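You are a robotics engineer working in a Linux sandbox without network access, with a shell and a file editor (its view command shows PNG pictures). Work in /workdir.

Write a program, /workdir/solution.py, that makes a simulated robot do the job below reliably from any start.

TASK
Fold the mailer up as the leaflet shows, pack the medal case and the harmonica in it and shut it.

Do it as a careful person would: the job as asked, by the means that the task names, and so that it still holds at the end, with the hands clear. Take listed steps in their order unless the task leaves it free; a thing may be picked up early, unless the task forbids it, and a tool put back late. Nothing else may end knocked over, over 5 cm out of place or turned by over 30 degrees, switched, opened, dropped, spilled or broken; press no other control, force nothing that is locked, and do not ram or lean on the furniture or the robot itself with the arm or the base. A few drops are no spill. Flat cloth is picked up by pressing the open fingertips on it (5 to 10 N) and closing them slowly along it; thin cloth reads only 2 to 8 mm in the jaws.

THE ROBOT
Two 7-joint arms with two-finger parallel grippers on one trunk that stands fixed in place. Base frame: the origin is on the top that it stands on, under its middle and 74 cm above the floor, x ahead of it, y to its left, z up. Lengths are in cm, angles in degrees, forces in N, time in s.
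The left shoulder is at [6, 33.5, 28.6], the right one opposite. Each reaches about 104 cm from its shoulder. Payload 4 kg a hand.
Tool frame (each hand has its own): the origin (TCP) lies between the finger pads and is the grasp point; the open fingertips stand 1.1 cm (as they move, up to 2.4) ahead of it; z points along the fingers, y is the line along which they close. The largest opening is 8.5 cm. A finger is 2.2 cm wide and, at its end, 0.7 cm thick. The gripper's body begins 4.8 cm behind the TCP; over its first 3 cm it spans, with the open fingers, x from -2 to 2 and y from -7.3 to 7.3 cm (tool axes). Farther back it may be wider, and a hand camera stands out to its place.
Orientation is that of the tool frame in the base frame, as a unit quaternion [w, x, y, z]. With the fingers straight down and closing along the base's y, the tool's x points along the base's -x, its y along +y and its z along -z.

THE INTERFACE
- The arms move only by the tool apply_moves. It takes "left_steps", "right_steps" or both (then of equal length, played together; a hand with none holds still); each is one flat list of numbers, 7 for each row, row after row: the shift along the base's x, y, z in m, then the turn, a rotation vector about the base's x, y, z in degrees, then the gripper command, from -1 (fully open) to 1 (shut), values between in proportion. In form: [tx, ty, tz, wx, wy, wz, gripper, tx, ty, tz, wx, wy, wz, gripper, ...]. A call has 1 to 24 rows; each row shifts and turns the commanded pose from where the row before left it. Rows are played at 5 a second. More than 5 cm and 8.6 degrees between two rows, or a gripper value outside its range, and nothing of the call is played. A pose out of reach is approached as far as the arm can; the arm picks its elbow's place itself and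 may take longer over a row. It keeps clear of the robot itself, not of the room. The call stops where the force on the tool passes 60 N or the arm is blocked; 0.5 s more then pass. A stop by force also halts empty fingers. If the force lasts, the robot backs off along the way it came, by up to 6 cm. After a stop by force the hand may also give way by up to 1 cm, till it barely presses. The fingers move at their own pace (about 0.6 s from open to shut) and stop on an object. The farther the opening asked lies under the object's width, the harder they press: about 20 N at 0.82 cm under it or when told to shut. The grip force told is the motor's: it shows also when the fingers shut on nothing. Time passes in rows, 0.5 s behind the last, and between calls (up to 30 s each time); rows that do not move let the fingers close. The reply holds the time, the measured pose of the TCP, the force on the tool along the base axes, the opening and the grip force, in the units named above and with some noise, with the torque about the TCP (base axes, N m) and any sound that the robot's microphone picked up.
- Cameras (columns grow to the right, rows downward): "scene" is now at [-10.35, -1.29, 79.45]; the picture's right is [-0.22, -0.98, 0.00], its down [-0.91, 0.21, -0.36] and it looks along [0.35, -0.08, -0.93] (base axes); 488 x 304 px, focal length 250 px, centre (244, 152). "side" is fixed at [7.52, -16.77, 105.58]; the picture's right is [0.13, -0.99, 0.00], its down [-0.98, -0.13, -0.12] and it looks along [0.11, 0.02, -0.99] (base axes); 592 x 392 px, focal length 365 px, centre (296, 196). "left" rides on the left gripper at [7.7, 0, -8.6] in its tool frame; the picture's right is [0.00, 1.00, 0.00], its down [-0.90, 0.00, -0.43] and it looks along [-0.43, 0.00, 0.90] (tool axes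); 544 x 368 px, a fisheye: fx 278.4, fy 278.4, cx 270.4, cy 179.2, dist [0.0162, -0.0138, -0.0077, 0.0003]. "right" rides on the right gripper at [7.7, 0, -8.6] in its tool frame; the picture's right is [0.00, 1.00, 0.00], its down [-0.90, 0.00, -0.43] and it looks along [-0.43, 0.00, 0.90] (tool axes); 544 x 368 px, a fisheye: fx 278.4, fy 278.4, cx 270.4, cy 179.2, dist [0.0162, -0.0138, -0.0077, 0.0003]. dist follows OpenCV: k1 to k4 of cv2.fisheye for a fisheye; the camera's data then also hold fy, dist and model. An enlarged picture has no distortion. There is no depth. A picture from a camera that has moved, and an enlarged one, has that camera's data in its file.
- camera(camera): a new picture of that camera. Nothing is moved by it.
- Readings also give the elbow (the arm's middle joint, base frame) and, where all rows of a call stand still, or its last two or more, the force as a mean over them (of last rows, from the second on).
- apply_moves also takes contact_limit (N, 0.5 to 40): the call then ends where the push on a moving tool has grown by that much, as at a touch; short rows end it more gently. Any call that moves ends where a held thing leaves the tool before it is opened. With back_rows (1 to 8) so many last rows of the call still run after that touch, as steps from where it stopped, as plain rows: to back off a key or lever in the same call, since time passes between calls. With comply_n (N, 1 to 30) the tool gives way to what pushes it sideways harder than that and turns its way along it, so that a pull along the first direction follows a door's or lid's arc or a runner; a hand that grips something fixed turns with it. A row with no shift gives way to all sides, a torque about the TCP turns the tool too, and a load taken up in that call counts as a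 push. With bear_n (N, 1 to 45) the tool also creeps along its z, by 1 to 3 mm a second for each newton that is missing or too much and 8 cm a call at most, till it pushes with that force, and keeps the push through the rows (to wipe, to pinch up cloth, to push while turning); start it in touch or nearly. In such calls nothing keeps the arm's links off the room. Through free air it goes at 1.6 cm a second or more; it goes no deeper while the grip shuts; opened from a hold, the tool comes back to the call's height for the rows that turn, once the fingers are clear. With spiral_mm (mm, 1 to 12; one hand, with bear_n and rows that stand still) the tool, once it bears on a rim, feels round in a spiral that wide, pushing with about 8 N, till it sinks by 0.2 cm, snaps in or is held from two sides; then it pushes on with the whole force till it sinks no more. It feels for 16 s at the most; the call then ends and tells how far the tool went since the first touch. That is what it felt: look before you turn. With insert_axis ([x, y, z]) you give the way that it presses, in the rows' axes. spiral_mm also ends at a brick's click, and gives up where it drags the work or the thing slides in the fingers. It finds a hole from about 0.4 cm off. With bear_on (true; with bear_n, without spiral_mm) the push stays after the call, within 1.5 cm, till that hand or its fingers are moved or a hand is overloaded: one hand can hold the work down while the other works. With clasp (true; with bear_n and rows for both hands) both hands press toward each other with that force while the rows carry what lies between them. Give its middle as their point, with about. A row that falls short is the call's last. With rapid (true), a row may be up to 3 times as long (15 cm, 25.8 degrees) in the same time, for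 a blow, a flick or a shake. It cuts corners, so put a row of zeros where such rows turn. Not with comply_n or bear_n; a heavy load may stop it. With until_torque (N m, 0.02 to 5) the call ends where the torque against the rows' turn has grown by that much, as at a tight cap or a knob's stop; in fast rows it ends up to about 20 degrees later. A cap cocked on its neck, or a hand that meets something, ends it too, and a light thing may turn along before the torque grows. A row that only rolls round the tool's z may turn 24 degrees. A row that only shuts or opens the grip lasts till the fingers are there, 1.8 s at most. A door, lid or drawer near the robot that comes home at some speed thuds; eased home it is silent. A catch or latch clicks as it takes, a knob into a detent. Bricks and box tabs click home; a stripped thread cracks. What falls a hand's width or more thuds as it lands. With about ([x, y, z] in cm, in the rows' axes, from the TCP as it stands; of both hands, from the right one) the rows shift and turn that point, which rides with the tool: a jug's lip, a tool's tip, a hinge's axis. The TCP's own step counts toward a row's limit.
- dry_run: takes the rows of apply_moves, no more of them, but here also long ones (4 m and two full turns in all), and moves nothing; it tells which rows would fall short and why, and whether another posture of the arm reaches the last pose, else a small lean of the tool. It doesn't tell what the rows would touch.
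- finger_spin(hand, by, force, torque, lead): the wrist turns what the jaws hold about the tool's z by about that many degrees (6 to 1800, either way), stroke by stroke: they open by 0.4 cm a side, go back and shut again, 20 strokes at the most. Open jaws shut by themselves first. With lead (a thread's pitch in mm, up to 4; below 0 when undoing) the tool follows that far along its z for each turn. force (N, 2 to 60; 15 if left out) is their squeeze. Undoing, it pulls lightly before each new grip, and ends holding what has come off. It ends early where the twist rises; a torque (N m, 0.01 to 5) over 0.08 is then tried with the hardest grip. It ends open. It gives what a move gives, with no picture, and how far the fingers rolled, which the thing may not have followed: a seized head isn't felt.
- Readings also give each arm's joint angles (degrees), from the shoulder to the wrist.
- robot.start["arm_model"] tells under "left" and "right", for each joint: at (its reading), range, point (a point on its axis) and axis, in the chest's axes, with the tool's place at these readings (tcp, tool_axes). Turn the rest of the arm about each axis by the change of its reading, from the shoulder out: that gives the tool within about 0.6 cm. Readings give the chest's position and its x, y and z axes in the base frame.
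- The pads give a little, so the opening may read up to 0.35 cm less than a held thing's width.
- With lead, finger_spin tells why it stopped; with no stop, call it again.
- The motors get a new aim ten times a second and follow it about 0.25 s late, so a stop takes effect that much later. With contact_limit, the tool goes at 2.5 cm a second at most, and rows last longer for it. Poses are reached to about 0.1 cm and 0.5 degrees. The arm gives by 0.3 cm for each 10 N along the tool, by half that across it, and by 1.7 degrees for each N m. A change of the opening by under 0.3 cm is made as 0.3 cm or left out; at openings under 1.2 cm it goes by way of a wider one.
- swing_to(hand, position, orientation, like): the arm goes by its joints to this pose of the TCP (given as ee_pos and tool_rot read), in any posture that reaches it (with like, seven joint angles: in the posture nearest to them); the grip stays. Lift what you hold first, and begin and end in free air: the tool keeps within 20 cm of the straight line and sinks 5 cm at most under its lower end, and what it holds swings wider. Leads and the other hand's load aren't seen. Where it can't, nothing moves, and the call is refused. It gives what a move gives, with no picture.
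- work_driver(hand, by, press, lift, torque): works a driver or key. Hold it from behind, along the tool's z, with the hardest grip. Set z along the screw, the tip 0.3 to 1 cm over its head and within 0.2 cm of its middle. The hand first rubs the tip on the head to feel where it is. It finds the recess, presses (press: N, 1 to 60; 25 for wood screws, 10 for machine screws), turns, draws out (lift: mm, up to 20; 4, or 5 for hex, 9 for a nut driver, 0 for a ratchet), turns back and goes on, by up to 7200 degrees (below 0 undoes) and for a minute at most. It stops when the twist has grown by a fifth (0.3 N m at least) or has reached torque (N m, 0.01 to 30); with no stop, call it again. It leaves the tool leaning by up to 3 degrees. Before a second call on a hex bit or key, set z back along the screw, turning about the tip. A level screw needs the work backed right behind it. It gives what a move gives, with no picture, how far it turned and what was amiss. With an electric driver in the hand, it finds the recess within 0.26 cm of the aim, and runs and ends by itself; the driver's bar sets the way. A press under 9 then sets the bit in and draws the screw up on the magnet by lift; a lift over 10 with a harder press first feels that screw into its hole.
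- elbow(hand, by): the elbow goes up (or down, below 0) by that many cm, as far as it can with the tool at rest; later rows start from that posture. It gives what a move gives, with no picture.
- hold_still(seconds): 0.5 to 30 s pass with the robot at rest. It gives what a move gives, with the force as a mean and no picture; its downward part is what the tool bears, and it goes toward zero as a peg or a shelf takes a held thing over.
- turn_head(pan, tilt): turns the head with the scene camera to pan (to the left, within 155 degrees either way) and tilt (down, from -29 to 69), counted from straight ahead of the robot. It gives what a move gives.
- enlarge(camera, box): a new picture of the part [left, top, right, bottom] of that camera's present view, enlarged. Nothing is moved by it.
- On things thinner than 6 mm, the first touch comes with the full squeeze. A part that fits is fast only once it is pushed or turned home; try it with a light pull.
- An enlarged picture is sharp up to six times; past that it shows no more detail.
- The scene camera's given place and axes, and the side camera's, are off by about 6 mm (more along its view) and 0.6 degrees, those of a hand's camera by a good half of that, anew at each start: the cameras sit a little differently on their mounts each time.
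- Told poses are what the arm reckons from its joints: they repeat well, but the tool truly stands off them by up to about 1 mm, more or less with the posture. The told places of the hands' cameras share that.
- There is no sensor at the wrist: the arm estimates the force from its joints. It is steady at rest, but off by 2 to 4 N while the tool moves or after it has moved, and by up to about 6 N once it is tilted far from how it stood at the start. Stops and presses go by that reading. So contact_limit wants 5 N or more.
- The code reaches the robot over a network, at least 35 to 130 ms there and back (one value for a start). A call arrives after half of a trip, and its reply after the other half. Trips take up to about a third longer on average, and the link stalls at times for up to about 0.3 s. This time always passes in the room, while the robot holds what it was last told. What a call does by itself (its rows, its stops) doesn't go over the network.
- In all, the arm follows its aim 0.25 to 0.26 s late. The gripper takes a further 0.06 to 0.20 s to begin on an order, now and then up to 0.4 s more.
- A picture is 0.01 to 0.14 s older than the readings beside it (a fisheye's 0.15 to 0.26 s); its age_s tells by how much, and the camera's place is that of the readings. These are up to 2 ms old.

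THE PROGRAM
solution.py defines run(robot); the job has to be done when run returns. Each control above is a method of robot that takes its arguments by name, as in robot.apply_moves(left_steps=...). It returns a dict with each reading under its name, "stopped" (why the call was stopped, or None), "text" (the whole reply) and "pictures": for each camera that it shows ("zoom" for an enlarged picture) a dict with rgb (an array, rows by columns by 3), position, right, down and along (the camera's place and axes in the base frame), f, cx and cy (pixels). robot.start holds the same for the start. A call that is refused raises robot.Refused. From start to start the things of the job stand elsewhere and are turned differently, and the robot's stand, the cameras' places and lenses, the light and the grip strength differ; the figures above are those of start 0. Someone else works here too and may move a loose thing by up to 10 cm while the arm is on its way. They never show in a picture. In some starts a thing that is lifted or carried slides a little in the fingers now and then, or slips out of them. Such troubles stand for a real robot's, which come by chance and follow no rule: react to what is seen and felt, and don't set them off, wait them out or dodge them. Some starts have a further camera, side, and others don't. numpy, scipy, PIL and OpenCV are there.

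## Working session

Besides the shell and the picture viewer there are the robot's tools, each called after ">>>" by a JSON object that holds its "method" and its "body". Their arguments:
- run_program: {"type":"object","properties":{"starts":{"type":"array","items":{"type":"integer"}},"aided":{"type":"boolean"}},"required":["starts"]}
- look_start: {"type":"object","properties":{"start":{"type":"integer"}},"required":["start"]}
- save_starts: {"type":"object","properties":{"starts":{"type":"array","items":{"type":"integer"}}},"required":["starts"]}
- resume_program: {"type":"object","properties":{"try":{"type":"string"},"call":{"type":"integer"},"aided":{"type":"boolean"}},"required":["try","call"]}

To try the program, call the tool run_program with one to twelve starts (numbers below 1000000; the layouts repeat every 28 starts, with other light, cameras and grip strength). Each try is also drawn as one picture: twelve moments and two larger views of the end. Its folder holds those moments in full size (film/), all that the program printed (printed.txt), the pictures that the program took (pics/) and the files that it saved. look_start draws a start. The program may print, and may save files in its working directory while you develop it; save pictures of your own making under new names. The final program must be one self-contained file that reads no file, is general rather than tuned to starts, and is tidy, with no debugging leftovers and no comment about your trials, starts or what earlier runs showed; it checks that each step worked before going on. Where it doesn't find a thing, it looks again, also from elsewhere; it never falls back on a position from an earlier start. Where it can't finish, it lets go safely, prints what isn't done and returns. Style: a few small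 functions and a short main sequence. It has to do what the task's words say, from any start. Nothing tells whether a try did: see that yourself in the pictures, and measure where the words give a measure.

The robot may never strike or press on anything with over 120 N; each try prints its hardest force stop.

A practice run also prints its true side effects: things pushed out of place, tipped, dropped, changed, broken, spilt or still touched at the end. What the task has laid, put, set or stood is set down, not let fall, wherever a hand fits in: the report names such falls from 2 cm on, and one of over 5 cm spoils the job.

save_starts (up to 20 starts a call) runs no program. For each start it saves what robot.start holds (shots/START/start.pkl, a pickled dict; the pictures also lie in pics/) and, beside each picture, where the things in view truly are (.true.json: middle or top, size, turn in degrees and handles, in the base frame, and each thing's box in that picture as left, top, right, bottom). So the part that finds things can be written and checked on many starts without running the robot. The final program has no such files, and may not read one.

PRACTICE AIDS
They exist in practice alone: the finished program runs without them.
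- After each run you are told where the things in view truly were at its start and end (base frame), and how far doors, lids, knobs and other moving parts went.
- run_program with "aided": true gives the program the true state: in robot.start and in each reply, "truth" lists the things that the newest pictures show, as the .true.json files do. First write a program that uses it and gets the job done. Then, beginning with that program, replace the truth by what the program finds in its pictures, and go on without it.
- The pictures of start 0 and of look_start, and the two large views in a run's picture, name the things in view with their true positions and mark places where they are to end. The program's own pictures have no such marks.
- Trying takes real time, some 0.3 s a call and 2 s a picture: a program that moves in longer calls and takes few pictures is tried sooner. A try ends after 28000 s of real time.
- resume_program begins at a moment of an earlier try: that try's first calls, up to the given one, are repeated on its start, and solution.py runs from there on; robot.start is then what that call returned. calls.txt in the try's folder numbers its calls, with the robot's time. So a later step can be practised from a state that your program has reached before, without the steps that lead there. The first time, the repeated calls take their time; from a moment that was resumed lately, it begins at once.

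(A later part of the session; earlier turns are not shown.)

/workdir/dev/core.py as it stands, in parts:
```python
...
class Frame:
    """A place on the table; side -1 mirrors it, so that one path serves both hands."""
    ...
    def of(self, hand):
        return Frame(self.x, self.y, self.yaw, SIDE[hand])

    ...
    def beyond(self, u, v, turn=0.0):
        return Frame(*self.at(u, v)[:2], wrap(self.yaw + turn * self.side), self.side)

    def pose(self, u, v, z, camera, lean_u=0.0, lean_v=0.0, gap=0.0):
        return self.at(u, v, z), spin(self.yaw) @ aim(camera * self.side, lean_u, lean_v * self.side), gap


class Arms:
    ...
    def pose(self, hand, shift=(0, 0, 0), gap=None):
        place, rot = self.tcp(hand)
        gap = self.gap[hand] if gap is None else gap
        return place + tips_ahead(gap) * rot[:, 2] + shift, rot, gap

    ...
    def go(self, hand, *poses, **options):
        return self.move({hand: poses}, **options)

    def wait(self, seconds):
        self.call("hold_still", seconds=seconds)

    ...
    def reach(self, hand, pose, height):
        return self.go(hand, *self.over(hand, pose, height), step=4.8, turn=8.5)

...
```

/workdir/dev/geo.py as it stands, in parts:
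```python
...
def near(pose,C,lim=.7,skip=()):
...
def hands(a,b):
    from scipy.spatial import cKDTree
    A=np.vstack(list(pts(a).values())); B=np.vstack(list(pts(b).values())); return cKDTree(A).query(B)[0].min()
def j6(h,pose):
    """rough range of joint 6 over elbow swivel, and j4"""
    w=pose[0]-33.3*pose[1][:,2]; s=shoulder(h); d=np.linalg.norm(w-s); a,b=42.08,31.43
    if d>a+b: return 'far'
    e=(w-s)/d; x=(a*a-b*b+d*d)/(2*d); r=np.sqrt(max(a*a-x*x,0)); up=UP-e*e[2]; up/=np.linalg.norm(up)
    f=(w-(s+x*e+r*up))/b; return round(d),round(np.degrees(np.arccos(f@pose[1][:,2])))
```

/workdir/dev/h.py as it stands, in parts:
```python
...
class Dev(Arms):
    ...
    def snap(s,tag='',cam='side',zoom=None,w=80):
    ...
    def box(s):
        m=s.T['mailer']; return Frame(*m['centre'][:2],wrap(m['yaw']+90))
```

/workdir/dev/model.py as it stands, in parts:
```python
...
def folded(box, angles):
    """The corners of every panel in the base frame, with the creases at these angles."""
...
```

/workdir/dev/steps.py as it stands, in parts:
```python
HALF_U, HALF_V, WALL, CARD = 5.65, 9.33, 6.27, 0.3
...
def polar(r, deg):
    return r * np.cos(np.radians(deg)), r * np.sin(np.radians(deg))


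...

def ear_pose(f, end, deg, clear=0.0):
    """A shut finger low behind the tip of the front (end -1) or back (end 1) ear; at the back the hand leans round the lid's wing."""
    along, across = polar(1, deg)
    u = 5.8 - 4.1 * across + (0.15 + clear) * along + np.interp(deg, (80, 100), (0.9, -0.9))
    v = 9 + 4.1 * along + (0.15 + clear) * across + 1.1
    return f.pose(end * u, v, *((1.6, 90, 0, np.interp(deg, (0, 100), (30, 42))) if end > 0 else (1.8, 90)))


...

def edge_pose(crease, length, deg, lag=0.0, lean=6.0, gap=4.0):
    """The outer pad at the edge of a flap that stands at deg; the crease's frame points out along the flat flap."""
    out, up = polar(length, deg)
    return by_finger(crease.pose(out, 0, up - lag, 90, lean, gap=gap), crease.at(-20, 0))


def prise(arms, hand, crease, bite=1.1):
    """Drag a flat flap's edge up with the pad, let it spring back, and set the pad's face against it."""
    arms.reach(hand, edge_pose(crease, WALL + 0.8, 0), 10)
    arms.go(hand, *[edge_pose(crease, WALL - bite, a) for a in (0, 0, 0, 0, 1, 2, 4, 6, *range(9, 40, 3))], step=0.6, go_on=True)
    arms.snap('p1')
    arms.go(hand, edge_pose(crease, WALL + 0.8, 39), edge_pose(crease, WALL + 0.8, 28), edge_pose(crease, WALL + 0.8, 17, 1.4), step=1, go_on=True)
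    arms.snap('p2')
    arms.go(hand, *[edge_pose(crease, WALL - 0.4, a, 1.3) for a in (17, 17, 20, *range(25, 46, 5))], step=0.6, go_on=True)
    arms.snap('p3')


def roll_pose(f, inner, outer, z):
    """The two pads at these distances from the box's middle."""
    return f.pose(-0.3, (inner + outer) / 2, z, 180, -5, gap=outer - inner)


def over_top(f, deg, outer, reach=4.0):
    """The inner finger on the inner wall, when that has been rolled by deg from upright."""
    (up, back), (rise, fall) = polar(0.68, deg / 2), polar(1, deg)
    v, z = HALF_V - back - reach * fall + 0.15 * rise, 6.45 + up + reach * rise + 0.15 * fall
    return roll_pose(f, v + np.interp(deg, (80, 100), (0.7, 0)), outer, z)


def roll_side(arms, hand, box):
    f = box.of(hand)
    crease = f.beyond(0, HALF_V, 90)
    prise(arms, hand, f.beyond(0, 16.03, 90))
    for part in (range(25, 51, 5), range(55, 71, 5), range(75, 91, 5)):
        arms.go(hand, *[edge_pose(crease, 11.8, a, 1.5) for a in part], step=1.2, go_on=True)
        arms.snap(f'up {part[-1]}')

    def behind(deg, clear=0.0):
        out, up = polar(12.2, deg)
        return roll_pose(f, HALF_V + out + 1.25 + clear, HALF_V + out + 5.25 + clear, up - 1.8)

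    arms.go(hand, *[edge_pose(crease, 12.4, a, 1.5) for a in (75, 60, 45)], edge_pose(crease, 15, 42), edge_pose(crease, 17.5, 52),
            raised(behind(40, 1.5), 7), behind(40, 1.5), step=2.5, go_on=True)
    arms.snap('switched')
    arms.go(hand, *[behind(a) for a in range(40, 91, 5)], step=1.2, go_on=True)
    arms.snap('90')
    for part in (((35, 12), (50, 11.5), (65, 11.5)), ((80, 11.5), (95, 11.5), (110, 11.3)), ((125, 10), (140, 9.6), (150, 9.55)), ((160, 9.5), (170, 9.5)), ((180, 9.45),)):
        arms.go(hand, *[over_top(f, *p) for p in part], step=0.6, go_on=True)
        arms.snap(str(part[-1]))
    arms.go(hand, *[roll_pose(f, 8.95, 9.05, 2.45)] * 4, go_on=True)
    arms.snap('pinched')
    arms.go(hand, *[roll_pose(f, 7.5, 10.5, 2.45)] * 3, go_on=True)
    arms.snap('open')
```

View /workdir/start0/pics/000_scene.png

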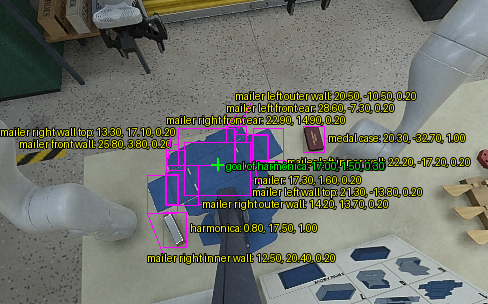

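View /workdir/start0/pics/000_side.png

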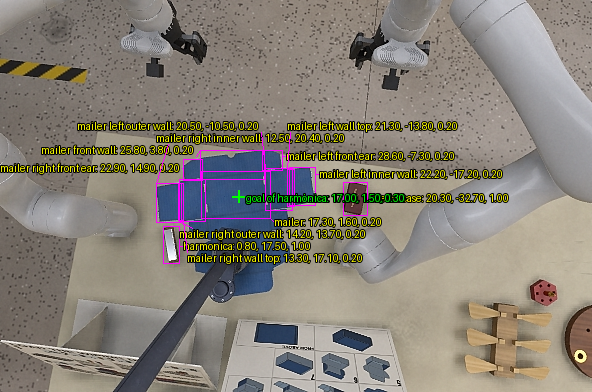

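```bash
cd /workdir && python3 - <<'E'
import re
s=open('dev/steps.py').read()
a=s.index('def prise(');b=s.index('def roll_pose')
s=s[:a]+'''def prise(arms, hand, crease, bite=1.1):
    """Drag a flat flap's edge up with the pad, let it spring back, and bend it farther with the pad's face."""
    arms.reach(hand, edge_pose(crease, WALL + 0.8, 0), 10)
    arms.go(hand, *[edge_pose(crease, WALL - bite, a) for a in (0, 0, 0, 0, 1, 2, 4, 6, *range(9, 52, 3))], step=0.6, go_on=True)
    arms.snap('p1')
    arms.go(hand, edge_pose(crease, WALL + 0.8, 51), edge_pose(crease, WALL + 0.8, 28), edge_pose(crease, WALL + 0.8, 8, 0.8), step=1, go_on=True)
    arms.snap('p2')
    arms.go(hand, *[edge_pose(crease, WALL - 0.5, a, np.interp(a, (40, 65), (0.65, 1.6))) for a in (8, 8, 10, *range(15, 71, 5))], step=0.6, go_on=True)
    arms.snap('p3')
    arms.go(hand, *[edge_pose(crease, WALL + 0.8, a, 1.6) for a in (70, 50, 25)], step=1.5, go_on=True)
    arms.snap('p4')


'''+s[b:]
s=s.replace('''def roll_pose(f, inner, outer, z):
    """The two pads at these distances from the box's middle."""
    return f.pose(-0.3, (inner + outer) / 2, z, 180, -5, gap=outer - inner)
''','''def roll_pose(f, inner, outer, z, lean=0.0):
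    """The two pads at these distances from the box's middle."""
    return f.pose(-0.3, (inner + outer) / 2, z, 180, -5, lean, gap=outer - inner)
''')
a=s.index('def roll_side')
s=s[:a]+'''def roll_side(arms, hand, box):
    f = box.of(hand)
    prise(arms, hand, f.beyond(0, 16.03, 90))

    def behind(deg, clear=0.0):
        out, up = polar(12.2, deg)
        v = HALF_V + out + np.interp(deg, (40, 80), (0.6, 1.25)) + clear
        return roll_pose(f, v, v + np.interp(deg, (40, 80), (0, 4)), up - 1.8, np.interp(deg, (40, 80), (18, 0)))

    arms.reach(hand, behind(12, 2), 8)
    arms.snap('switched')
    for part in (range(12, 43, 5), range(45, 71, 5), range(75, 91, 5)):
        arms.go(hand, *[behind(a) for a in part], step=1.2, go_on=True)
        arms.snap(f'up {part[-1]}')
    for part in (((35, 12), (50, 11.5), (65, 11.5)), ((80, 11.5), (95, 11.5), (110, 11.3)), ((125, 10), (140, 9.6), (150, 9.55)), ((160, 9.5), (170, 9.5)), ((180, 9.45),)):
        arms.go(hand, *[over_top(f, *p) for p in part], step=0.6, go_on=True)
        arms.snap(str(part[-1]))
    arms.go(hand, *[roll_pose(f, 8.95, 9.05, 2.45)] * 4, go_on=True)
    arms.snap('pinched')
    arms.go(hand, *[roll_pose(f, 7.5, 10.5, 2.45)] * 3, go_on=True)
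    arms.snap('open')
'''
open('dev/steps.py','w').write(s)
E
dev/mk steps t
```

```text
(no output)
```

>>> {"method": "resume_program", "body": {"try": "031_start19", "call": 68, "aided": true}}

```text
start 19: the program ran to its end; ended at 196 s after 48 calls; force stops 0; side effects: kb box left side is still touched; kb box left inner is still touched; picture: runs/034_start19/film.png
truly, at the start (base frame, cm): mailer middle [20.2, -0.4, 0.2], turned 63.0 degrees; medal case middle [16.4, -39.7, 1.0], turned -122.0 degrees; mailer inside top [19.9, -0.2, 0.3], turned 63.0 degrees; harmonica middle [28.0, 41.8, 1.0], turned 156.0 degrees; mailer right front ear middle [33.2, 5.8, 0.2], turned to -0.0 degrees (shut 90.0, open 0.0); mailer right inner wall middle [29.1, 16.8, 0.2], turned to 0.0 degrees (shut 90.0, open 0.0); mailer right wall top middle [27.5, 13.8, 0.2], turned to 0.0 degrees (shut 90.0, open 0.0); mailer right outer wall middle [25.9, 10.7, 0.2], turned to -0.0 degrees (shut 90.0, open 0.0); mailer front wall middle [28.0, -4.4, 0.2], turned to 0.0 degrees (shut 90.0, open 0.0); mailer right back ear middle [17.8, 13.8, 0.2], turned to 0.0 degrees (shut 90.0, open 0.0); fan vane middle [-1.5, -78.7, 3.0], turned -90.0 degrees; fan vane middle [-1.5, -66.3, 3.0], turned 90.0 degrees; mailer back wall middle [12.4, 3.6, 0.2], turned to -0.0 degrees (shut 90.0, open 0.0); mailer right lid wing middle [9.5, 16.9, 0.2], turned to 0.0 degrees (shut 90.0, open 0.0)
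truly, at the end (base frame, cm): mailer middle [24.1, 7.0, 0.2], turned -78.0 degrees; medal case middle [16.4, -39.7, 1.0], turned -122.0 degrees; mailer inside top [24.5, 7.1, 0.3], turned -78.0 degrees; harmonica middle [28.0, 41.8, 1.0], turned 156.0 degrees; mailer left wall top middle [20.6, 22.6, 0.2], turned to -0.0 degrees (shut 90.0, open 0.0); mailer left inner wall middle [19.9, 26.0, 0.1], turned to 0.1 degrees (shut 90.0, open 0.0); mailer right front ear middle [21.6, -4.3, 3.7], turned to 54.2 degrees (shut 90.0, open 0.0); mailer right back ear middle [30.6, -2.0, 3.6], turned to 60.4 degrees (shut 90.0, open 0.0); mailer right outer wall middle [26.8, -5.1, 0.9], turned to 13.6 degrees (shut 90.0, open 0.0); mailer left outer wall middle [21.4, 19.2, 0.2], turned to -0.0 degrees (shut 90.0, open 0.0); mailer right wall top middle [27.5, -8.4, 1.7], turned to -0.9 degrees (shut 90.0, open 0.0); mailer left front ear middle [15.0, 16.8, 2.9], turned to -0.6 degrees (shut 90.0, open 0.0); mailer right inner wall middle [28.0, -10.7, 4.1], turned to 35.6 degrees (shut 90.0, open 0.0); mailer left back ear middle [28.1, 19.7, 3.0], turned to -4.8 degrees (shut 90.0, open 0.0); mailer right lid wing middle [34.0, -1.6, 11.7], turned to 0.1 degrees (shut 90.0, open 0.0); mailer front wall middle [17.4, 5.5, 3.0], turned to 67.9 degrees (shut 90.0, open 0.0)
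truly, parts that move: mailer right front ear turns from 90 (shut) to 0 (open) degrees: -0 at the start, -0 to 63 on the way, 54.2 at the end; mailer right inner wall turns from 90 (shut) to 0 (open) degrees: 0 at the start, 0 to 76.3 on the way, 35.6 at the end; mailer right wall top turns from 90 (shut) to 0 (open) degrees: 0 at the start, -2.6 to 14.2 on the way, -0.9 at the end; mailer right outer wall turns from 90 (shut) to 0 (open) degrees: -0 at the start, -0.1 to 42.1 on the way, 13.6 at the end; mailer front wall turns from 90 (shut) to 0 (open) degrees: 0 at the start, 0 to 67.9 on the way, 67.9 at the end; mailer right back ear turns from 90 (shut) to 0 (open) degrees: 0 at the start, 0 to 69.6 on the way, 60.4 at the end; mailer back wall turns from 90 (shut) to 0 (open) degrees: -0 at the start, -0 to 74.3 on the way, 74.3 at the end; mailer right lid wing turns from 90 (shut) to 0 (open) degrees: 0 at the start, 0 to 0.1 on the way, 0.1 at the end
```

```bash
cd /workdir && dev/lg
```

```text
#1 t=156 r[27.7, -12.6, 10.0] F[-2, 2, 2] g4.1 j4,6,7=[130, 32, 42]
#2 t=160 r[28.9, -13.5, 0.3] F[-3, 0, 6] g4.1 j4,6,7=[135, 14, 109]
#3 t=165 r[28.2, -11.2, 4.2] F[1, -17, 14] g4.3 j4,6,7=[131, 26, 111]
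#4 t=166 r[28.2, -10.8, 4.6] F[2, -16, 14] g4.3 j4,6,7=[130, 27, 111]
#6 SNAP p1 ([24.1, 7.0, 0.2], 12.0, 0) LBE=-5 RBE=60 RFE=54 RIW=42 RWT=4
#7 t=169 r[28.9, -13.5, 0.4] F[0, 2, 2] g4.0 j4,6,7=[135, 15, 108]
#9 SNAP p2 ([24.1, 7.0, 0.2], 12.0, 0) LBE=-5 RBE=60 RFE=54 RIW=9 RWT=-3
#10 t=173 r[27.8, -8.5, 4.0] F[2, -2, 1] g3.9 j4,6,7=[130, 25, 110]
#12 SNAP p3 ([24.1, 7.0, 0.2], 12.0, 0) LBE=-5 RBE=60 RFE=54 RIW=51 ROW=7 RWT=13
#13 t=175 r[28.8, -12.9, 1.5] F[1, 0, 2] g3.8 j4,6,7=[135, 17, 110]
#15 SNAP p4 ([24.1, 7.0, 0.2], 12.0, 0) LBE=-5 RBE=60 RFE=54 RIW=22
  ! stretch right 24.0
#16 t=178 r[29.3, -16.3, 0.7] F[0, 0, 3] g0.0 j4,6,7=[145, -6, 136]
#18 SNAP switched ([24.1, 7.0, 0.2], 12.0, 0) LBE=-5 RBE=60 RFE=54 RIW=22
  ! stretch right 24.2
#19 t=180 r[28.3, -11.8, 6.4] F[1, 0, 2] g0.2 j4,6,7=[140, 10, 128]
#21 SNAP up 42 ([24.1, 7.0, 0.2], 12.0, 0) LBE=-5 RBE=60 RFE=54 RIW=44 ROW=15 RWT=10
#22 t=182 r[27.6, -8.8, 9.7] F[1, -2, 0] g3.0 j4,6,7=[130, 30, 116]
#24 SNAP up 70 ([24.1, 7.0, 0.6], 12.0, 2) LBE=-5 LOW=2 RBE=62 RFE=58 RIW=62 ROW=28 RWT=14
#25 t=184 r[26.8, -5.3, 10.4] F[2, 0, 2] g4.0 j4,6,7=[123, 39, 106]
#27 SNAP up 90 ([24.1, 7.0, 0.5], 12.0, 2) LBE=-5 LDW=2 LOW=2 D=11 RBE=70 RFE=63 RIW=76 ROW=42 RWT=12
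#28 t=186 r[25.9, -1.7, 8.9] F[1, 0, 2] g5.4 j4,6,7=[119, 39, 100]
#30 SNAP (65, 11.5) ([24.1, 7.0, 0.2], 12.0, 0) FW=68 LBE=-5 D=11 RFE=54 RIW=36 ROW=14
#31 t=188 r[25.8, -1.0, 5.6] F[0, 1, 2] g6.4 j4,6,7=[120, 34, 95]
#33 SNAP (110, 11.3) ([24.1, 7.0, 0.2], 12.0, 0) BW=74 FW=68 LBE=-5 RFE=54 RIW=36 ROW=14
#34 t=190 r[25.7, -0.9, 3.3] F[1, -1, 2] g3.0 j4,6,7=[121, 31, 92]
#36 SNAP (150, 9.55) ([24.1, 7.0, 0.2], 12.0, 0) BW=74 FW=68 LBE=-5 RFE=54 RIW=36 ROW=14
#37 t=191 r[25.8, -1.5, 2.6] F[1, 2, 2] g1.7 j4,6,7=[122, 29, 90]
#39 SNAP (170, 9.5) ([24.1, 7.0, 0.2], 12.0, 0) BW=74 FW=68 LBE=-5 RFE=54 RIW=36 ROW=14
#40 t=193 r[26.0, -1.8, 2.5] F[0, 5, 2] g0.9 j4,6,7=[123, 29, 90]
#42 SNAP (180, 9.45) ([24.1, 7.0, 0.2], 12.0, 0) BW=74 FW=68 LBE=-5 RFE=54 RIW=36 ROW=14
#43 t=194 r[26.0, -1.8, 2.5] F[0, 3, 3] g0.0 j4,6,7=[123, 28, 90]
#45 SNAP pinched ([24.1, 7.0, 0.2], 12.0, 0) BW=74 FW=68 LBE=-5 RFE=54 RIW=36 ROW=14
#46 t=196 r[25.9, -1.8, 2.5] F[0, 3, 2] g3.0 j4,6,7=[123, 28, 90]
#48 SNAP open ([24.1, 7.0, 0.2], 12.0, 0) BW=74 FW=68 LBE=-5 RFE=54 RIW=36 ROW=14
```

```bash
cd /workdir && python3 - <<'E'
s=open('dev/steps.py').read()
a=s.index('def ear_pose(');b=s.index('def edge_pose')
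s=s[:a]+'''EAR_WAY = [(-3, 13.2, 1), (-1.1, 13.3, 1), (0.9, 13.4, 1), (2.6, 12.2, 0.9), (3.8, 10.2, 0.6), (4, 8.5, 0.3), (3.6, 6.9, 0), (2.5, 6.1, 0)]


def ear_pose(f, end, inward, v, early):
    """A shut finger low by the front (end -1) or back (end 1) ear; at the back the hand leans round the lid's wing."""
    lean = (-np.interp(inward if v > 10 else 3, (-1, 2.6), (0, 22)), 38 * early) if end > 0 else (0, 0)
    return f.pose(end * (5.8 - inward), v, 2.2, 180, *lean)


def fold_ears(arms, hand, box):
    f = box.of(hand)
    for end in (1, -1):
        way = [ear_pose(f, end, *p) for p in EAR_WAY]
        arms.reach(hand, ear_pose(f, end, -3, 16.5, 1), 13)
        arms.go(hand, *way[:5], step=1, turn=5, go_on=True)
        arms.snap('ear85')
        arms.go(hand, *way[5:], step=1, turn=5, go_on=True)
        arms.snap('ear155')
        arms.wait(8)
        arms.go(hand, *way[:3:-1], ear_pose(f, end, 3.8, 16, 0.6), step=1.5, go_on=True)
        arms.snap('ear')


'''+s[b:]
a=s.index('def roll_side')
s=s[:a]+'''RAISE_WAY = [(23.5, 23.5, 0.7, 10), (22.4, 22.4, 0.7, 10), (21.4, 21.4, 1.6, 14), (20.3, 20.3, 3.1, 18), (17.6, 17.6, 5.7, 12),
             (13.9, 14.5, 7.9, 0), (10.3, 13, 8.7, 0), (7.3, 11.5, 8.3, 0)]


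def roll_side(arms, hand, box):
    f = box.of(hand)
    prise(arms, hand, f.beyond(0, 16.03, 90))
    way = [roll_pose(f, *p) for p in RAISE_WAY]
    arms.reach(hand, way[0], 5)
    for part in (way[1:4], way[4:5], way[5:6], way[6:7], way[7:]):
        arms.go(hand, *part, step=1.0, go_on=True)
        arms.snap('up')
    for part in (((80, 11.5), (95, 11.3)), ((110, 10.6),), ((125, 10), (140, 9.6), (150, 9.55)), ((160, 9.5), (170, 9.5)), ((180, 9.45),)):
        arms.go(hand, *[over_top(f, *p) for p in part], step=0.6, go_on=True)
        arms.snap(str(part[-1]))
    arms.go(hand, *[roll_pose(f, 8.95, 9.05, 2.45)] * 4, go_on=True)
    arms.snap('pinched')
    arms.go(hand, *[roll_pose(f, 7.5, 10.5, 2.45)] * 3, go_on=True)
    arms.snap('open')
'''
open('dev/steps.py','w').write(s)
E
cat > /tmp/g.py <<'E'
exec(open('/workdir/dev/geo.py').read()); exec(open('/workdir/dev/steps.py').read())
b=Frame(23.8,6.2,10); f=b.of('right')
H=b.of('left').pose(-1.5, 17.8, CARD, 0, 22, gap=6.5)
for end in (1,-1):
  for p in [(-3,16.5,1)]+EAR_WAY+[(3.8,16,.6)]:
    C=folded(b,{'front':85,'back':85,'lid':11,'right back ear':90 if end<0 else 0})
    P=ear_pose(f,end,*p)
    print(end,p,j6('right',P),round(hands(P,H),1),near(P,C,.8,skip=['right back ear' if end>0 else 'right front ear']))
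C=folded(b,{'front':85,'back':85,'lid':11,'right back ear':90,'right front ear':90})
for p in RAISE_WAY:
    P=roll_pose(f,*p); print(p,j6('right',P),near(P,C,.8))
E
python3 /tmp/g.py
```

```text
1 (-3, 16.5, 1) (33, 39) 27.3 []
1 (-3, 13.2, 1) (33, 38) 24.1 []
1 (-1.1, 13.3, 1) (31, 38) 23.9 ['link/right wing 0.1']
1 (0.9, 13.4, 1) (23, 45) 23.8 ['link/right wing 0.5']
1 (2.6, 12.2, 0.9) (17, 68) 22.4 []
1 (3.8, 10.2, 0.6) (20, 45) 18.6 []
1 (4, 8.5, 0.3) (26, 21) 14.9 []
1 (3.6, 6.9, 0) (33, 20) 11.4 []
1 (2.5, 6.1, 0) (34, 21) 10.5 ['block/lid 0.6', 'block/right wing 0.6']
1 (3.8, 16, 0.6) (16, 55) 24.3 []
-1 (-3, 16.5, 1) (26, 12) 22.0 []
-1 (-3, 13.2, 1) (28, 15) 18.9 []
-1 (-1.1, 13.3, 1) (29, 16) 18.4 []
-1 (0.9, 13.4, 1) (31, 18) 18.1 []
-1 (2.6, 12.2, 0.9) (33, 20) 16.7 []
-1 (3.8, 10.2, 0.6) (35, 23) 14.7 []
-1 (4, 8.5, 0.3) (36, 24) 13.0 []
-1 (3.6, 6.9, 0) (37, 26) 11.4 []
-1 (2.5, 6.1, 0) (37, 26) 10.7 ['link/front 0.7']
-1 (3.8, 16, 0.6) (31, 18) 20.4 []
(23.5, 23.5, 0.7, 10) (23, 10) ['finger/right inner 0.6']
(22.4, 22.4, 0.7, 10) (23, 10) ['finger/right inner 0.3']
(21.4, 21.4, 1.6, 14) (23, 13) []
(20.3, 20.3, 3.1, 18) (23, 17) []
(17.6, 17.6, 5.7, 12) (26, 11) []
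(13.9, 14.5, 7.9, 0) (33, 27) []
(10.3, 13, 8.7, 0) (35, 31) []
(7.3, 11.5, 8.3, 0) (36, 31) ['block/tuck 0.3']
```

```bash
cd /workdir && python3 - <<'E'
s=open('dev/steps.py').read()
a=s.index('EAR_WAY');b=s.index('def edge_pose')
s=s[:a]+'''EAR_OUT = [(-3, 16.5, 0, 42), (-3, 13.2, 0, 42), (0.9, 13.4, 0, 42), (2.6, 12.2, 0, 42), (3.8, 10.2, 0, 42)]
EAR_ROUND = [(5, 14.5, 0, 30), (6.5, 14.5, 0, 0), (3.8, 14.5, -18, 0)]
EAR_IN = [(3.9, 10.2, -18, 0), (4, 8.5, -18, 0), (3.6, 6.9, -20, 0), (2.5, 6.1, -25, 0)]


def ear_pose(f, end, inward, v, *lean):
    """A shut finger low by the front (end -1) or back (end 1) ear; at the back the hand leans round the lid's wing."""
    return f.pose(end * (5.8 - inward), v, 2.2, 180, *(lean if end > 0 else (3, 0)))


def fold_ears(arms, hand, box):
    f = box.of(hand)
    for end in (1, -1):
        way = [ear_pose(f, end, *p) for p in EAR_OUT + EAR_ROUND * (end > 0) + EAR_IN]
        arms.reach(hand, way[0], 13)
        arms.go(hand, *way[1:5], step=1, turn=7, go_on=True)
        arms.snap('ear85')
        arms.go(hand, *way[5:], step=1, turn=7, go_on=True)
        arms.snap('ear155')
        arms.wait(8)
        arms.go(hand, *way[:-5:-1], ear_pose(f, end, *EAR_ROUND[-1]), step=1.5, go_on=True)
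        arms.snap('ear')


'''+s[b:]
s=s.replace("z, 180, -5, lean, gap","z, 180, np.interp(inner, (14, 20), (-9, 8)), lean, gap")
open('dev/steps.py','w').write(s)
E
cat > /tmp/g.py <<'E'
exec(open('/workdir/dev/geo.py').read()); exec(open('/workdir/dev/steps.py').read())
b=Frame(23.8,6.2,10); f=b.of('right')
H=b.of('left').pose(-1.5, 17.8, CARD, 0, 22, gap=6.5)
for end in (1,-1):
  for p in EAR_OUT+EAR_ROUND+EAR_IN:
    C=folded(b,{'front':85,'back':85,'lid':11,'right back ear':90 if end<0 else 0})
    P=ear_pose(f,end,*p)
    print(end,p,j6('right',P),round(hands(P,H),1),near(P,C,.8,skip=['right back ear' if end>0 else 'right front ear']))
C=folded(b,{'front':85,'back':85,'lid':11,'right back ear':90,'right front ear':90})
for p in RAISE_WAY:
    P=roll_pose(f,*p); print(p,j6('right',P),near(P,C,.8))
E
python3 /tmp/g.py
cat > dev/t.py <<'E'
def run(robot):
    s=Dev(robot); s.gap.update(left=6.5,right=0); b=Frame(23.8,6.2,10); s.quiet=False
    fold_ears(s,'right',b); b=s.box()
    roll_side(s,'right',b)
E
dev/mk steps t
```

```text
1 (-3, 16.5, 0, 42) (33, 43) 27.3 []
1 (-3, 13.2, 0, 42) (33, 42) 24.1 []
1 (0.9, 13.4, 0, 42) (29, 42) 23.9 []
1 (2.6, 12.2, 0, 42) (28, 42) 22.8 ['link/right wing 0.2']
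1 (3.8, 10.2, 0, 42) (27, 43) 20.8 []
1 (5, 14.5, 0, 30) (26, 30) 24.3 []
1 (6.5, 14.5, 0, 0) (33, 20) 18.9 ['block/right wing 0.2']
1 (3.8, 14.5, -18, 0) (27, 14) 18.9 []
1 (3.9, 10.2, -18, 0) (31, 16) 14.6 []
1 (4, 8.5, -18, 0) (32, 17) 13.0 []
1 (3.6, 6.9, -20, 0) (33, 19) 11.4 []
1 (2.5, 6.1, -25, 0) (33, 23) 10.5 []
-1 (-3, 16.5, 0, 42) (27, 15) 21.8 []
-1 (-3, 13.2, 0, 42) (29, 18) 18.7 []
-1 (0.9, 13.4, 0, 42) (32, 21) 18.0 []
-1 (2.6, 12.2, 0, 42) (34, 24) 16.7 []
-1 (3.8, 10.2, 0, 42) (36, 26) 14.7 ['block/lid 0.7', 'block/right wing 0.7']
-1 (5, 14.5, 0, 30) (34, 24) 18.9 ['block/right wing -0.1']
-1 (6.5, 14.5, 0, 0) (35, 25) 18.9 ['base/right wing 0.2', 'block/right wing -0.1']
-1 (3.8, 14.5, -18, 0) (33, 23) 18.9 []
-1 (3.9, 10.2, -18, 0) (36, 26) 14.7 ['link/right back ear 0.8', 'block/lid 0.6', 'block/right wing 0.6']
-1 (4, 8.5, -18, 0) (37, 28) 13.0 ['link/right back ear 0.7', 'base/tuck 0.7', 'block/lid 0.5', 'block/right wing 0.5']
-1 (3.6, 6.9, -20, 0) (38, 29) 11.4 []
-1 (2.5, 6.1, -25, 0) (38, 29) 10.6 []
(23.5, 23.5, 0.7, 10) (30, 21) ['finger/right inner 0.6']
(22.4, 22.4, 0.7, 10) (30, 21) ['finger/right inner 0.3']
(21.4, 21.4, 1.6, 14) (30, 23) []
(20.3, 20.3, 3.1, 18) (30, 27) []
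(17.6, 17.6, 5.7, 12) (29, 21) []
(13.9, 14.5, 7.9, 0) (31, 24) []
(10.3, 13, 8.7, 0) (33, 27) []
(7.3, 11.5, 8.3, 0) (35, 28) []
```

>>> {"method": "resume_program", "body": {"try": "030_start19", "call": 40, "aided": true}}

```text
start 19: the program ran to its end; ended at 197 s after 74 calls; force stops 1, the hardest at 60 N; side effects: kb box left side is still touched; kb box left dust is still touched; picture: runs/035_start19/film.png
truly, at the start (base frame, cm): mailer middle [20.2, -0.4, 0.2], turned 63.0 degrees; medal case middle [16.4, -39.7, 1.0], turned -122.0 degrees; mailer inside top [19.9, -0.2, 0.3], turned 63.0 degrees; harmonica middle [28.0, 41.8, 1.0], turned 156.0 degrees; mailer right front ear middle [33.2, 5.8, 0.2], turned to -0.0 degrees (shut 90.0, open 0.0); mailer right inner wall middle [29.1, 16.8, 0.2], turned to 0.0 degrees (shut 90.0, open 0.0); mailer right wall top middle [27.5, 13.8, 0.2], turned to 0.0 degrees (shut 90.0, open 0.0); mailer right outer wall middle [25.9, 10.7, 0.2], turned to -0.0 degrees (shut 90.0, open 0.0); mailer front wall middle [28.0, -4.4, 0.2], turned to 0.0 degrees (shut 90.0, open 0.0); mailer right back ear middle [17.8, 13.8, 0.2], turned to 0.0 degrees (shut 90.0, open 0.0); fan vane middle [-1.5, -78.7, 3.0], turned -90.0 degrees; fan vane middle [-1.5, -66.3, 3.0], turned 90.0 degrees; mailer back wall middle [12.4, 3.6, 0.2], turned to -0.0 degrees (shut 90.0, open 0.0); mailer right lid wing middle [9.5, 16.9, 0.2], turned to 0.0 degrees (shut 90.0, open 0.0)
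truly, at the end (base frame, cm): mailer middle [25.8, 9.8, 0.2], turned -80.0 degrees; medal case middle [16.4, -39.7, 1.0], turned -122.0 degrees; mailer inside top [26.2, 9.8, 0.3], turned -80.0 degrees; harmonica middle [28.0, 41.8, 1.0], turned 156.0 degrees; mailer right back ear middle [31.0, 1.0, 3.5], turned to 77.2 degrees (shut 90.0, open 0.0); mailer left front ear middle [17.1, 19.9, 2.9], turned to -1.5 degrees (shut 90.0, open 0.0); mailer left wall top middle [23.1, 25.5, 0.2], turned to 0.1 degrees (shut 90.0, open 0.0); mailer left outer wall middle [23.7, 22.1, 0.2], turned to -0.0 degrees (shut 90.0, open 0.0); mailer right outer wall middle [27.9, -2.6, 0.2], turned to -0.0 degrees (shut 90.0, open 0.0); mailer left inner wall middle [22.5, 28.9, 0.2], turned to -0.1 degrees (shut 90.0, open 0.0); mailer right front ear middle [21.6, -2.6, 3.2], turned to 12.9 degrees (shut 90.0, open 0.0); mailer right wall top middle [28.5, -6.0, 0.2], turned to 0.5 degrees (shut 90.0, open 0.0); mailer right lid wing middle [33.4, 0.4, 11.9], turned to 7.2 degrees (shut 90.0, open 0.0); mailer right inner wall middle [29.0, -8.6, 2.2], turned to 40.5 degrees (shut 90.0, open 0.0); mailer back wall middle [31.8, 10.8, 3.3], turned to 82.4 degrees (shut 90.0, open 0.0); mailer left back ear middle [30.0, 22.1, 3.1], turned to -4.8 degrees (shut 90.0, open 0.0)
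truly, parts that move: mailer right front ear turns from 90 (shut) to 0 (open) degrees: -0 at the start, -1.1 to 29.8 on the way, 12.9 at the end; mailer right inner wall turns from 90 (shut) to 0 (open) degrees: 0 at the start, 0 to 63.9 on the way, 40.5 at the end; mailer right wall top turns from 90 (shut) to 0 (open) degrees: 0 at the start, -2.1 to 14.5 on the way, 0.5 at the end; mailer right outer wall turns from 90 (shut) to 0 (open) degrees: -0 at the start, -3.7 to 7.5 on the way, -0 at the end; mailer front wall turns from 90 (shut) to 0 (open) degrees: 0 at the start, 0 to 100.2 on the way, 72 at the end; mailer right back ear turns from 90 (shut) to 0 (open) degrees: 0 at the start, -4.9 to 131.1 on the way, 77.2 at the end; mailer back wall turns from 90 (shut) to 0 (open) degrees: -0 at the start, -0 to 82.4 on the way, 82.4 at the end; mailer right lid wing turns from 90 (shut) to 0 (open) degrees: 0 at the start, 0 to 7.2 on the way, 7.2 at the end
```

```bash
cd /workdir && dev/lg
```

```text
#1 t=116 r[33.4, -9.8, 12.9] F[-1, 0, 2] g0.0 j4,6,7=[135, 15, 82]
#2 t=119 r[35.1, -8.6, 2.1] F[-1, 0, 2] g0.0 j4,6,7=[127, 13, 151]
#3 t=122 r[27.4, -3.6, 2.0] F[2, -3, 0] g0.0 j4,6,7=[140, -12, 144]
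#5 SNAP ear85 ([23.8, 6.2, 0.2], 10.0, 0) BW=81 LBE=-5 RBE=81 RDW=7
#6 t=128 r[28.0, 0.7, 2.1] F[-1, 1, 3] g0.0 j4,6,7=[131, 4, 94]
#8 SNAP ear155 ([24.9, 6.6, 0.2], 14.0, 0) BW=75 FW=84 LBE=-5 RBE=131 RDW=7
#9 t=137
#10 t=139 r[28.1, -7.9, 2.1] F[-1, 3, 2] g0.0 j4,6,7=[141, -2, 101]
#12 SNAP ear ([24.9, 6.6, 0.2], 14.0, 0) LBE=-5 RBE=77 RDW=7
#13 t=142 r[18.0, -11.6, 2.2] F[0, 2, 2] g0.0 j4,6,7=[141, 15, 145]
#14 t=146 r[23.6, -5.0, 2.4] F[0, -19, 12] g0.0 j4,6,7=[125, 26, 144]
#16 SNAP ear85 ([25.7, 7.1, 0.3], 17.0, 1) FW=100 LBE=-5 RBE=77 RFE=30 RDW=7 ROW=-4 RWT=3
#17 t=147 r[23.3, -3.4, 2.6] F[0, 0, 2] g0.0 j4,6,7=[123, 28, 141] stopped in row 6 (left hand): the force on the tool passed its limit at 60 N (the readings are from after the stop); the
#19 SNAP ear155 ([26.3, 8.6, 0.2], 19.0, 0) FW=91 LBE=-5 LDW=6 RBE=77 RFE=13
#20 t=156
#21 t=159 r[24.4, -8.5, 2.1] F[1, 2, 3] g0.0 j4,6,7=[130, 23, 148]
#23 SNAP ear ([26.9, 9.9, 0.2], 14.0, 0) FW=82 LBE=-5 LFE=-7 LDW=21 RBE=77 RFE=13
#24 t=161 r[31.9, -10.6, 0.3] F[0, 1, 4] g4.0 j4,6,7=[128, 15, 152]
#25 t=166 r[31.1, -7.9, 4.0] F[2, -11, 6] g4.2 j4,6,7=[124, 24, 147]
#26 t=167 r[31.0, -7.0, 4.3] F[0, -4, 4] g4.0 j4,6,7=[124, 24, 146]
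#28 SNAP p1 ([26.6, 10.4, 0.2], 14.0, 0) LBE=-5 LFE=-6 LDW=28 RBE=77 RFE=13 RIW=38 RDW=7 RWT=13
#29 t=170 r[32.0, -10.5, 0.4] F[0, 1, 3] g4.0 j4,6,7=[128, 15, 150]
#31 SNAP p2 ([26.4, 9.9, 0.2], 12.0, 0) LBE=-5 LFE=-4 LDW=24 RBE=77 RFE=13 RIW=9 RDW=7 RWT=-2
#32 t=174 r[30.7, -5.7, 4.1] F[0, 0, 2] g4.0 j4,6,7=[123, 24, 145]
#34 SNAP p3 ([26.2, 10.2, 0.2], 12.0, 0) LBE=-5 LFE=-4 LDW=27 RBE=77 RFE=13 RIW=49 RDW=7 ROW=6 RWT=14
#35 t=176 r[31.8, -9.9, 1.7] F[0, 2, 3] g4.0 j4,6,7=[127, 18, 150]
#37 SNAP p4 ([26.2, 9.9, 0.2], 11.0, 0) LBE=-5 LFE=-2 LDW=24 RBE=77 RFE=13 RIW=22 RDW=7
#38 t=178 r[32.3, -13.0, 0.7] F[1, -1, 1] g0.0 j4,6,7=[123, 26, 158]
#39 t=180 r[31.6, -9.9, 3.1] F[1, 0, 2] g0.0 j4,6,7=[123, 27, 156]
#41 SNAP up ([26.1, 10.0, 0.2], 11.0, 0) LBE=-5 LFE=-2 LDW=24 RBE=77 RFE=13 RIW=39 RDW=7 ROW=6 RWT=8
#42 t=181 r[30.9, -7.3, 5.7] F[0, -2, 1] g0.0 j4,6,7=[125, 24, 144]
#44 SNAP up ([25.9, 9.8, 0.2], 10.0, 0) LBE=-5 LDW=22 RBE=77 RFE=14 RIW=64 RDW=7 ROW=8 RWT=14
#45 t=183 r[30.1, -4.0, 7.9] F[1, 0, 0] g0.6 j4,6,7=[124, 28, 115]
#47 SNAP up ([25.8, 9.7, 0.2], 10.0, 0) LBE=-5 LDW=18 RBE=77 RFE=13 RIW=40 RDW=7
#48 t=184 r[29.4, -1.5, 8.7] F[0, 1, 1] g2.6 j4,6,7=[120, 32, 113]
#50 SNAP up ([25.8, 9.7, 0.2], 10.0, 0) LBE=-5 D=11 RBE=77 RFE=13 RIW=40 RDW=7
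#51 t=186 r[28.9, 0.7, 8.3] F[2, 0, 2] g4.2 j4,6,7=[117, 33, 110]
#53 SNAP up ([25.8, 9.7, 0.2], 10.0, 0) LBE=-5 D=11 RBE=77 RFE=13 RIW=40 RDW=7
#54 t=187 r[28.6, 1.9, 6.7] F[0, 1, 1] g6.2 j4,6,7=[117, 30, 109]
#56 SNAP (95, 11.3) ([25.8, 9.7, 0.2], 10.0, 0) BW=82 LBE=-5 D=11 RBE=77 RFE=13 RDW=7
#57 t=189 r[28.5, 2.3, 5.6] F[1, 1, 2] g5.7 j4,6,7=[117, 29, 108]
#59 SNAP (110, 10.6) ([25.8, 9.7, 0.2], 10.0, 0) BW=82 LBE=-5 D=11 RBE=77 RFE=13 RDW=7
#60 t=190 r[28.6, 2.0, 3.2] F[1, 2, 1] g3.0 j4,6,7=[118, 25, 106]
#62 SNAP (150, 9.55) ([25.8, 9.7, 0.2], 10.0, 0) BW=82 LBE=-5 RBE=84 RFE=13 RIW=40 RDW=7
#63 t=192 r[28.8, 1.4, 2.6] F[0, 2, 1] g1.7 j4,6,7=[119, 24, 105]
#65 SNAP (170, 9.5) ([25.8, 9.7, 0.2], 10.0, 0) BW=82 LBE=-5 RBE=84 RFE=13 RIW=40 RDW=7
#66 t=193 r[28.9, 1.1, 2.5] F[0, 2, 1] g0.9 j4,6,7=[120, 23, 105]
#68 SNAP (180, 9.45) ([25.8, 9.7, 0.2], 10.0, 0) BW=82 LBE=-5 RBE=85 RFE=13 RIW=40 RDW=7
#69 t=195 r[28.9, 0.9, 2.5] F[1, 0, 2] g0.3 j4,6,7=[120, 23, 105]
#71 SNAP pinched ([25.8, 9.8, 0.2], 10.0, 0) BW=82 LBE=-5 RBE=87 RFE=13 RIW=40 RDW=7
#72 t=197 r[28.8, 1.1, 2.5] F[1, 0, 0] g3.0 j4,6,7=[120, 23, 105]
#74 SNAP open ([25.8, 9.8, 0.2], 10.0, 0) BW=82 LBE=-5 RBE=77 RFE=13 RIW=40 RDW=7
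```

```bash
cd /workdir && cat > dev/t.py <<'E'
def run(robot):
    s=Dev(robot); s.gap.update(left=6.5,right=0); b=Frame(23.8,6.2,10); s.quiet=False
    f=b.of('right')
    for p in EAR_ROUND+[(3.8,13.2,-18,0),(3.8,12.2,-18,0),(3.8,11.2,-18,0)]+EAR_IN:
        s.go('right',ear_pose(f,1,*p),step=1,turn=7,go_on=True); s.snap(str(p))
E
dev/mk steps t; grep -n . runs/035*/calls.txt | sed -n 40,48p | cut -c1-150
```

```text
40:40 110.3 s camera
41:41 115.7 s apply_moves
42:42 119.1 s apply_moves
43:43 122.4 s apply_moves
44:44 122.6 s camera
45:45 122.7 s camera
46:46 128.1 s apply_moves
47:47 128.2 s camera
48:48 128.3 s camera
```

>>> {"method": "resume_program", "body": {"try": "035_start19", "call": 45, "aided": true}}

```text
start 19: the program ran to its end; ended at 135 s after 30 calls; force stops 0; side effects: kb box right back ear is still touched; kb box left side is still touched; kb box left inner is still touched; kb box left dust is still touched; picture: runs/036_start19/film.png
truly, at the start (base frame, cm): mailer middle [20.2, -0.4, 0.2], turned 63.0 degrees; medal case middle [16.4, -39.7, 1.0], turned -122.0 degrees; mailer inside top [19.9, -0.2, 0.3], turned 63.0 degrees; harmonica middle [28.0, 41.8, 1.0], turned 156.0 degrees; mailer right front ear middle [33.2, 5.8, 0.2], turned to -0.0 degrees (shut 90.0, open 0.0); mailer right inner wall middle [29.1, 16.8, 0.2], turned to 0.0 degrees (shut 90.0, open 0.0); mailer right wall top middle [27.5, 13.8, 0.2], turned to 0.0 degrees (shut 90.0, open 0.0); mailer right outer wall middle [25.9, 10.7, 0.2], turned to -0.0 degrees (shut 90.0, open 0.0); mailer front wall middle [28.0, -4.4, 0.2], turned to 0.0 degrees (shut 90.0, open 0.0); mailer right back ear middle [17.8, 13.8, 0.2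], turned to 0.0 degrees (shut 90.0, open 0.0); fan vane middle [-1.5, -78.7, 3.0], turned -90.0 degrees; fan vane middle [-1.5, -66.3, 3.0], turned 90.0 degrees; mailer back wall middle [12.4, 3.6, 0.2], turned to -0.0 degrees (shut 90.0, open 0.0); mailer right lid wing middle [9.5, 16.9, 0.2], turned to 0.0 degrees (shut 90.0, open 0.0)
truly, at the end (base frame, cm): mailer middle [24.6, 6.5, 0.2], turned -77.0 degrees; medal case middle [16.4, -39.7, 1.0], turned -122.0 degrees; mailer inside top [25.0, 6.6, 0.3], turned -77.0 degrees; harmonica middle [28.0, 41.8, 1.0], turned 156.0 degrees; mailer left inner wall middle [20.2, 25.4, 0.2], turned to -0.3 degrees (shut 90.0, open 0.0); mailer left wall top middle [20.9, 22.1, 0.1], turned to 0.4 degrees (shut 90.0, open 0.0); mailer right back ear middle [31.0, 0.6, 3.5], turned to 135.2 degrees (shut 90.0, open 0.0); mailer left outer wall middle [21.7, 18.7, 0.2], turned to -0.1 degrees (shut 90.0, open 0.0); mailer right outer wall middle [27.5, -5.7, 0.2], turned to 0.1 degrees (shut 90.0, open 0.0); mailer left front ear middle [16.2, 16.3, 3.1], turned to -1.1 degrees (shut 90.0, open 0.0); mailer back wall middle [31.0, 8.0, 3.2], turned to 73.5 degrees (shut 90.0, open 0.0); mailer right front ear middle [21.4, -6.1, 3.1], turned to -1.1 degrees (shut 90.0, open 0.0); mailer front wall middle [18.8, 5.1, 3.3], turned to 84.4 degrees (shut 90.0, open 0.0); mailer left back ear middle [28.5, 19.2, 3.0], turned to -4.8 degrees (shut 90.0, open 0.0); mailer right wall top middle [28.3, -9.1, 0.2], turned to -0.5 degrees (shut 90.0, open 0.0); mailer right lid wing middle [34.5, -2.0, 11.7], turned to 7.1 degrees (shut 90.0, open 0.0)
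truly, parts that move: mailer right front ear turns from 90 (shut) to 0 (open) degrees: -0 at the start, -1.1 to -0 on the way, -1.1 at the end; mailer right inner wall turns from 90 (shut) to 0 (open) degrees: 0 at the start, 0 to 0.5 on the way, 0.5 at the end; mailer right wall top turns from 90 (shut) to 0 (open) degrees: 0 at the start, -0.5 to 0 on the way, -0.5 at the end; mailer right outer wall turns from 90 (shut) to 0 (open) degrees: -0 at the start, -0 to 0.1 on the way, 0.1 at the end; mailer front wall turns from 90 (shut) to 0 (open) degrees: 0 at the start, 0 to 84.5 on the way, 84.4 at the end; mailer right back ear turns from 90 (shut) to 0 (open) degrees: 0 at the start, -4.9 to 135.2 on the way, 135.2 at the end; mailer back wall turns from 90 (shut) to 0 (open) degrees: -0 at the start, -0 to 81.2 on the way, 73.5 at the end; mailer right lid wing turns from 90 (shut) to 0 (open) degrees: 0 at the start, 0 to 7.1 on the way, 7.1 at the end
```

```bash
cd /workdir && dev/lg
```

```text
#1 t=124 r[27.1, -7.9, 2.3] F[0, 0, 1] g0.0 j4,6,7=[142, -5, 140]
#3 SNAP (5, 14.5, 0, 30) ([23.8, 6.2, 0.2], 10.0, 0) LBE=-5 RBE=39 RDW=7
#4 t=126 r[25.7, -8.1, 2.2] F[-1, 1, 0] g0.0 j4,6,7=[130, 20, 122]
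#6 SNAP (6.5, 14.5, 0, 0) ([23.8, 6.2, 0.2], 10.0, 0) LBE=-5 RBE=39 RDW=7
#7 t=127 r[28.2, -7.7, 2.3] F[-1, 1, 2] g0.0 j4,6,7=[141, -2, 102]
#9 SNAP (3.8, 14.5, -18, 0) ([23.8, 6.2, 0.2], 10.0, 0) LBE=-5 RBE=39 RDW=7
#10 t=128 r[28.0, -6.5, 2.3] F[0, -1, 2] g0.0 j4,6,7=[139, 1, 101]
#12 SNAP (3.8, 13.2, -18, 0) ([23.8, 6.2, 0.2], 10.0, 0) LBE=-5 RBE=45 RDW=7
#13 t=129 r[27.7, -5.6, 2.3] F[0, -3, 4] g0.0 j4,6,7=[138, 2, 100]
#15 SNAP (3.8, 12.2, -18, 0) ([24.1, 6.3, 0.2], 12.0, 0) BW=80 LBE=-5 RBE=57 RDW=7
#16 t=130 r[27.5, -4.6, 2.3] F[-5, -3, 4] g0.0 j4,6,7=[136, 4, 100]
#18 SNAP (3.8, 11.2, -18, 0) ([24.4, 6.5, 0.2], 13.0, 0) FW=84 LBE=-5 RBE=70 RDW=7
#19 t=131 r[27.3, -3.6, 2.3] F[-1, -1, 2] g0.0 j4,6,7=[135, 5, 99]
#21 SNAP (3.9, 10.2, -18, 0) ([24.6, 6.5, 0.2], 13.0, 0) FW=84 LBE=-5 RBE=82 RDW=7
#22 t=132 r[27.0, -1.8, 2.3] F[-2, -1, 2] g0.0 j4,6,7=[132, 8, 98]
#24 SNAP (4, 8.5, -18, 0) ([24.6, 6.5, 0.2], 13.0, 0) BW=79 FW=84 LBE=-5 RBE=102 RDW=7
#25 t=134 r[27.2, -0.2, 2.2] F[2, 0, 2] g0.0 j4,6,7=[130, 8, 96]
#27 SNAP (3.6, 6.9, -20, 0) ([24.6, 6.5, 0.2], 13.0, 0) BW=78 FW=84 LBE=-5 RBE=122 RDW=7
#28 t=135 r[28.1, 0.8, 2.3] F[0, 0, 1] g0.0 j4,6,7=[131, 4, 92]
#30 SNAP (2.5, 6.1, -25, 0) ([24.6, 6.5, 0.2], 13.0, 0) BW=74 FW=84 LBE=-5 RBE=135 RDW=7
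```

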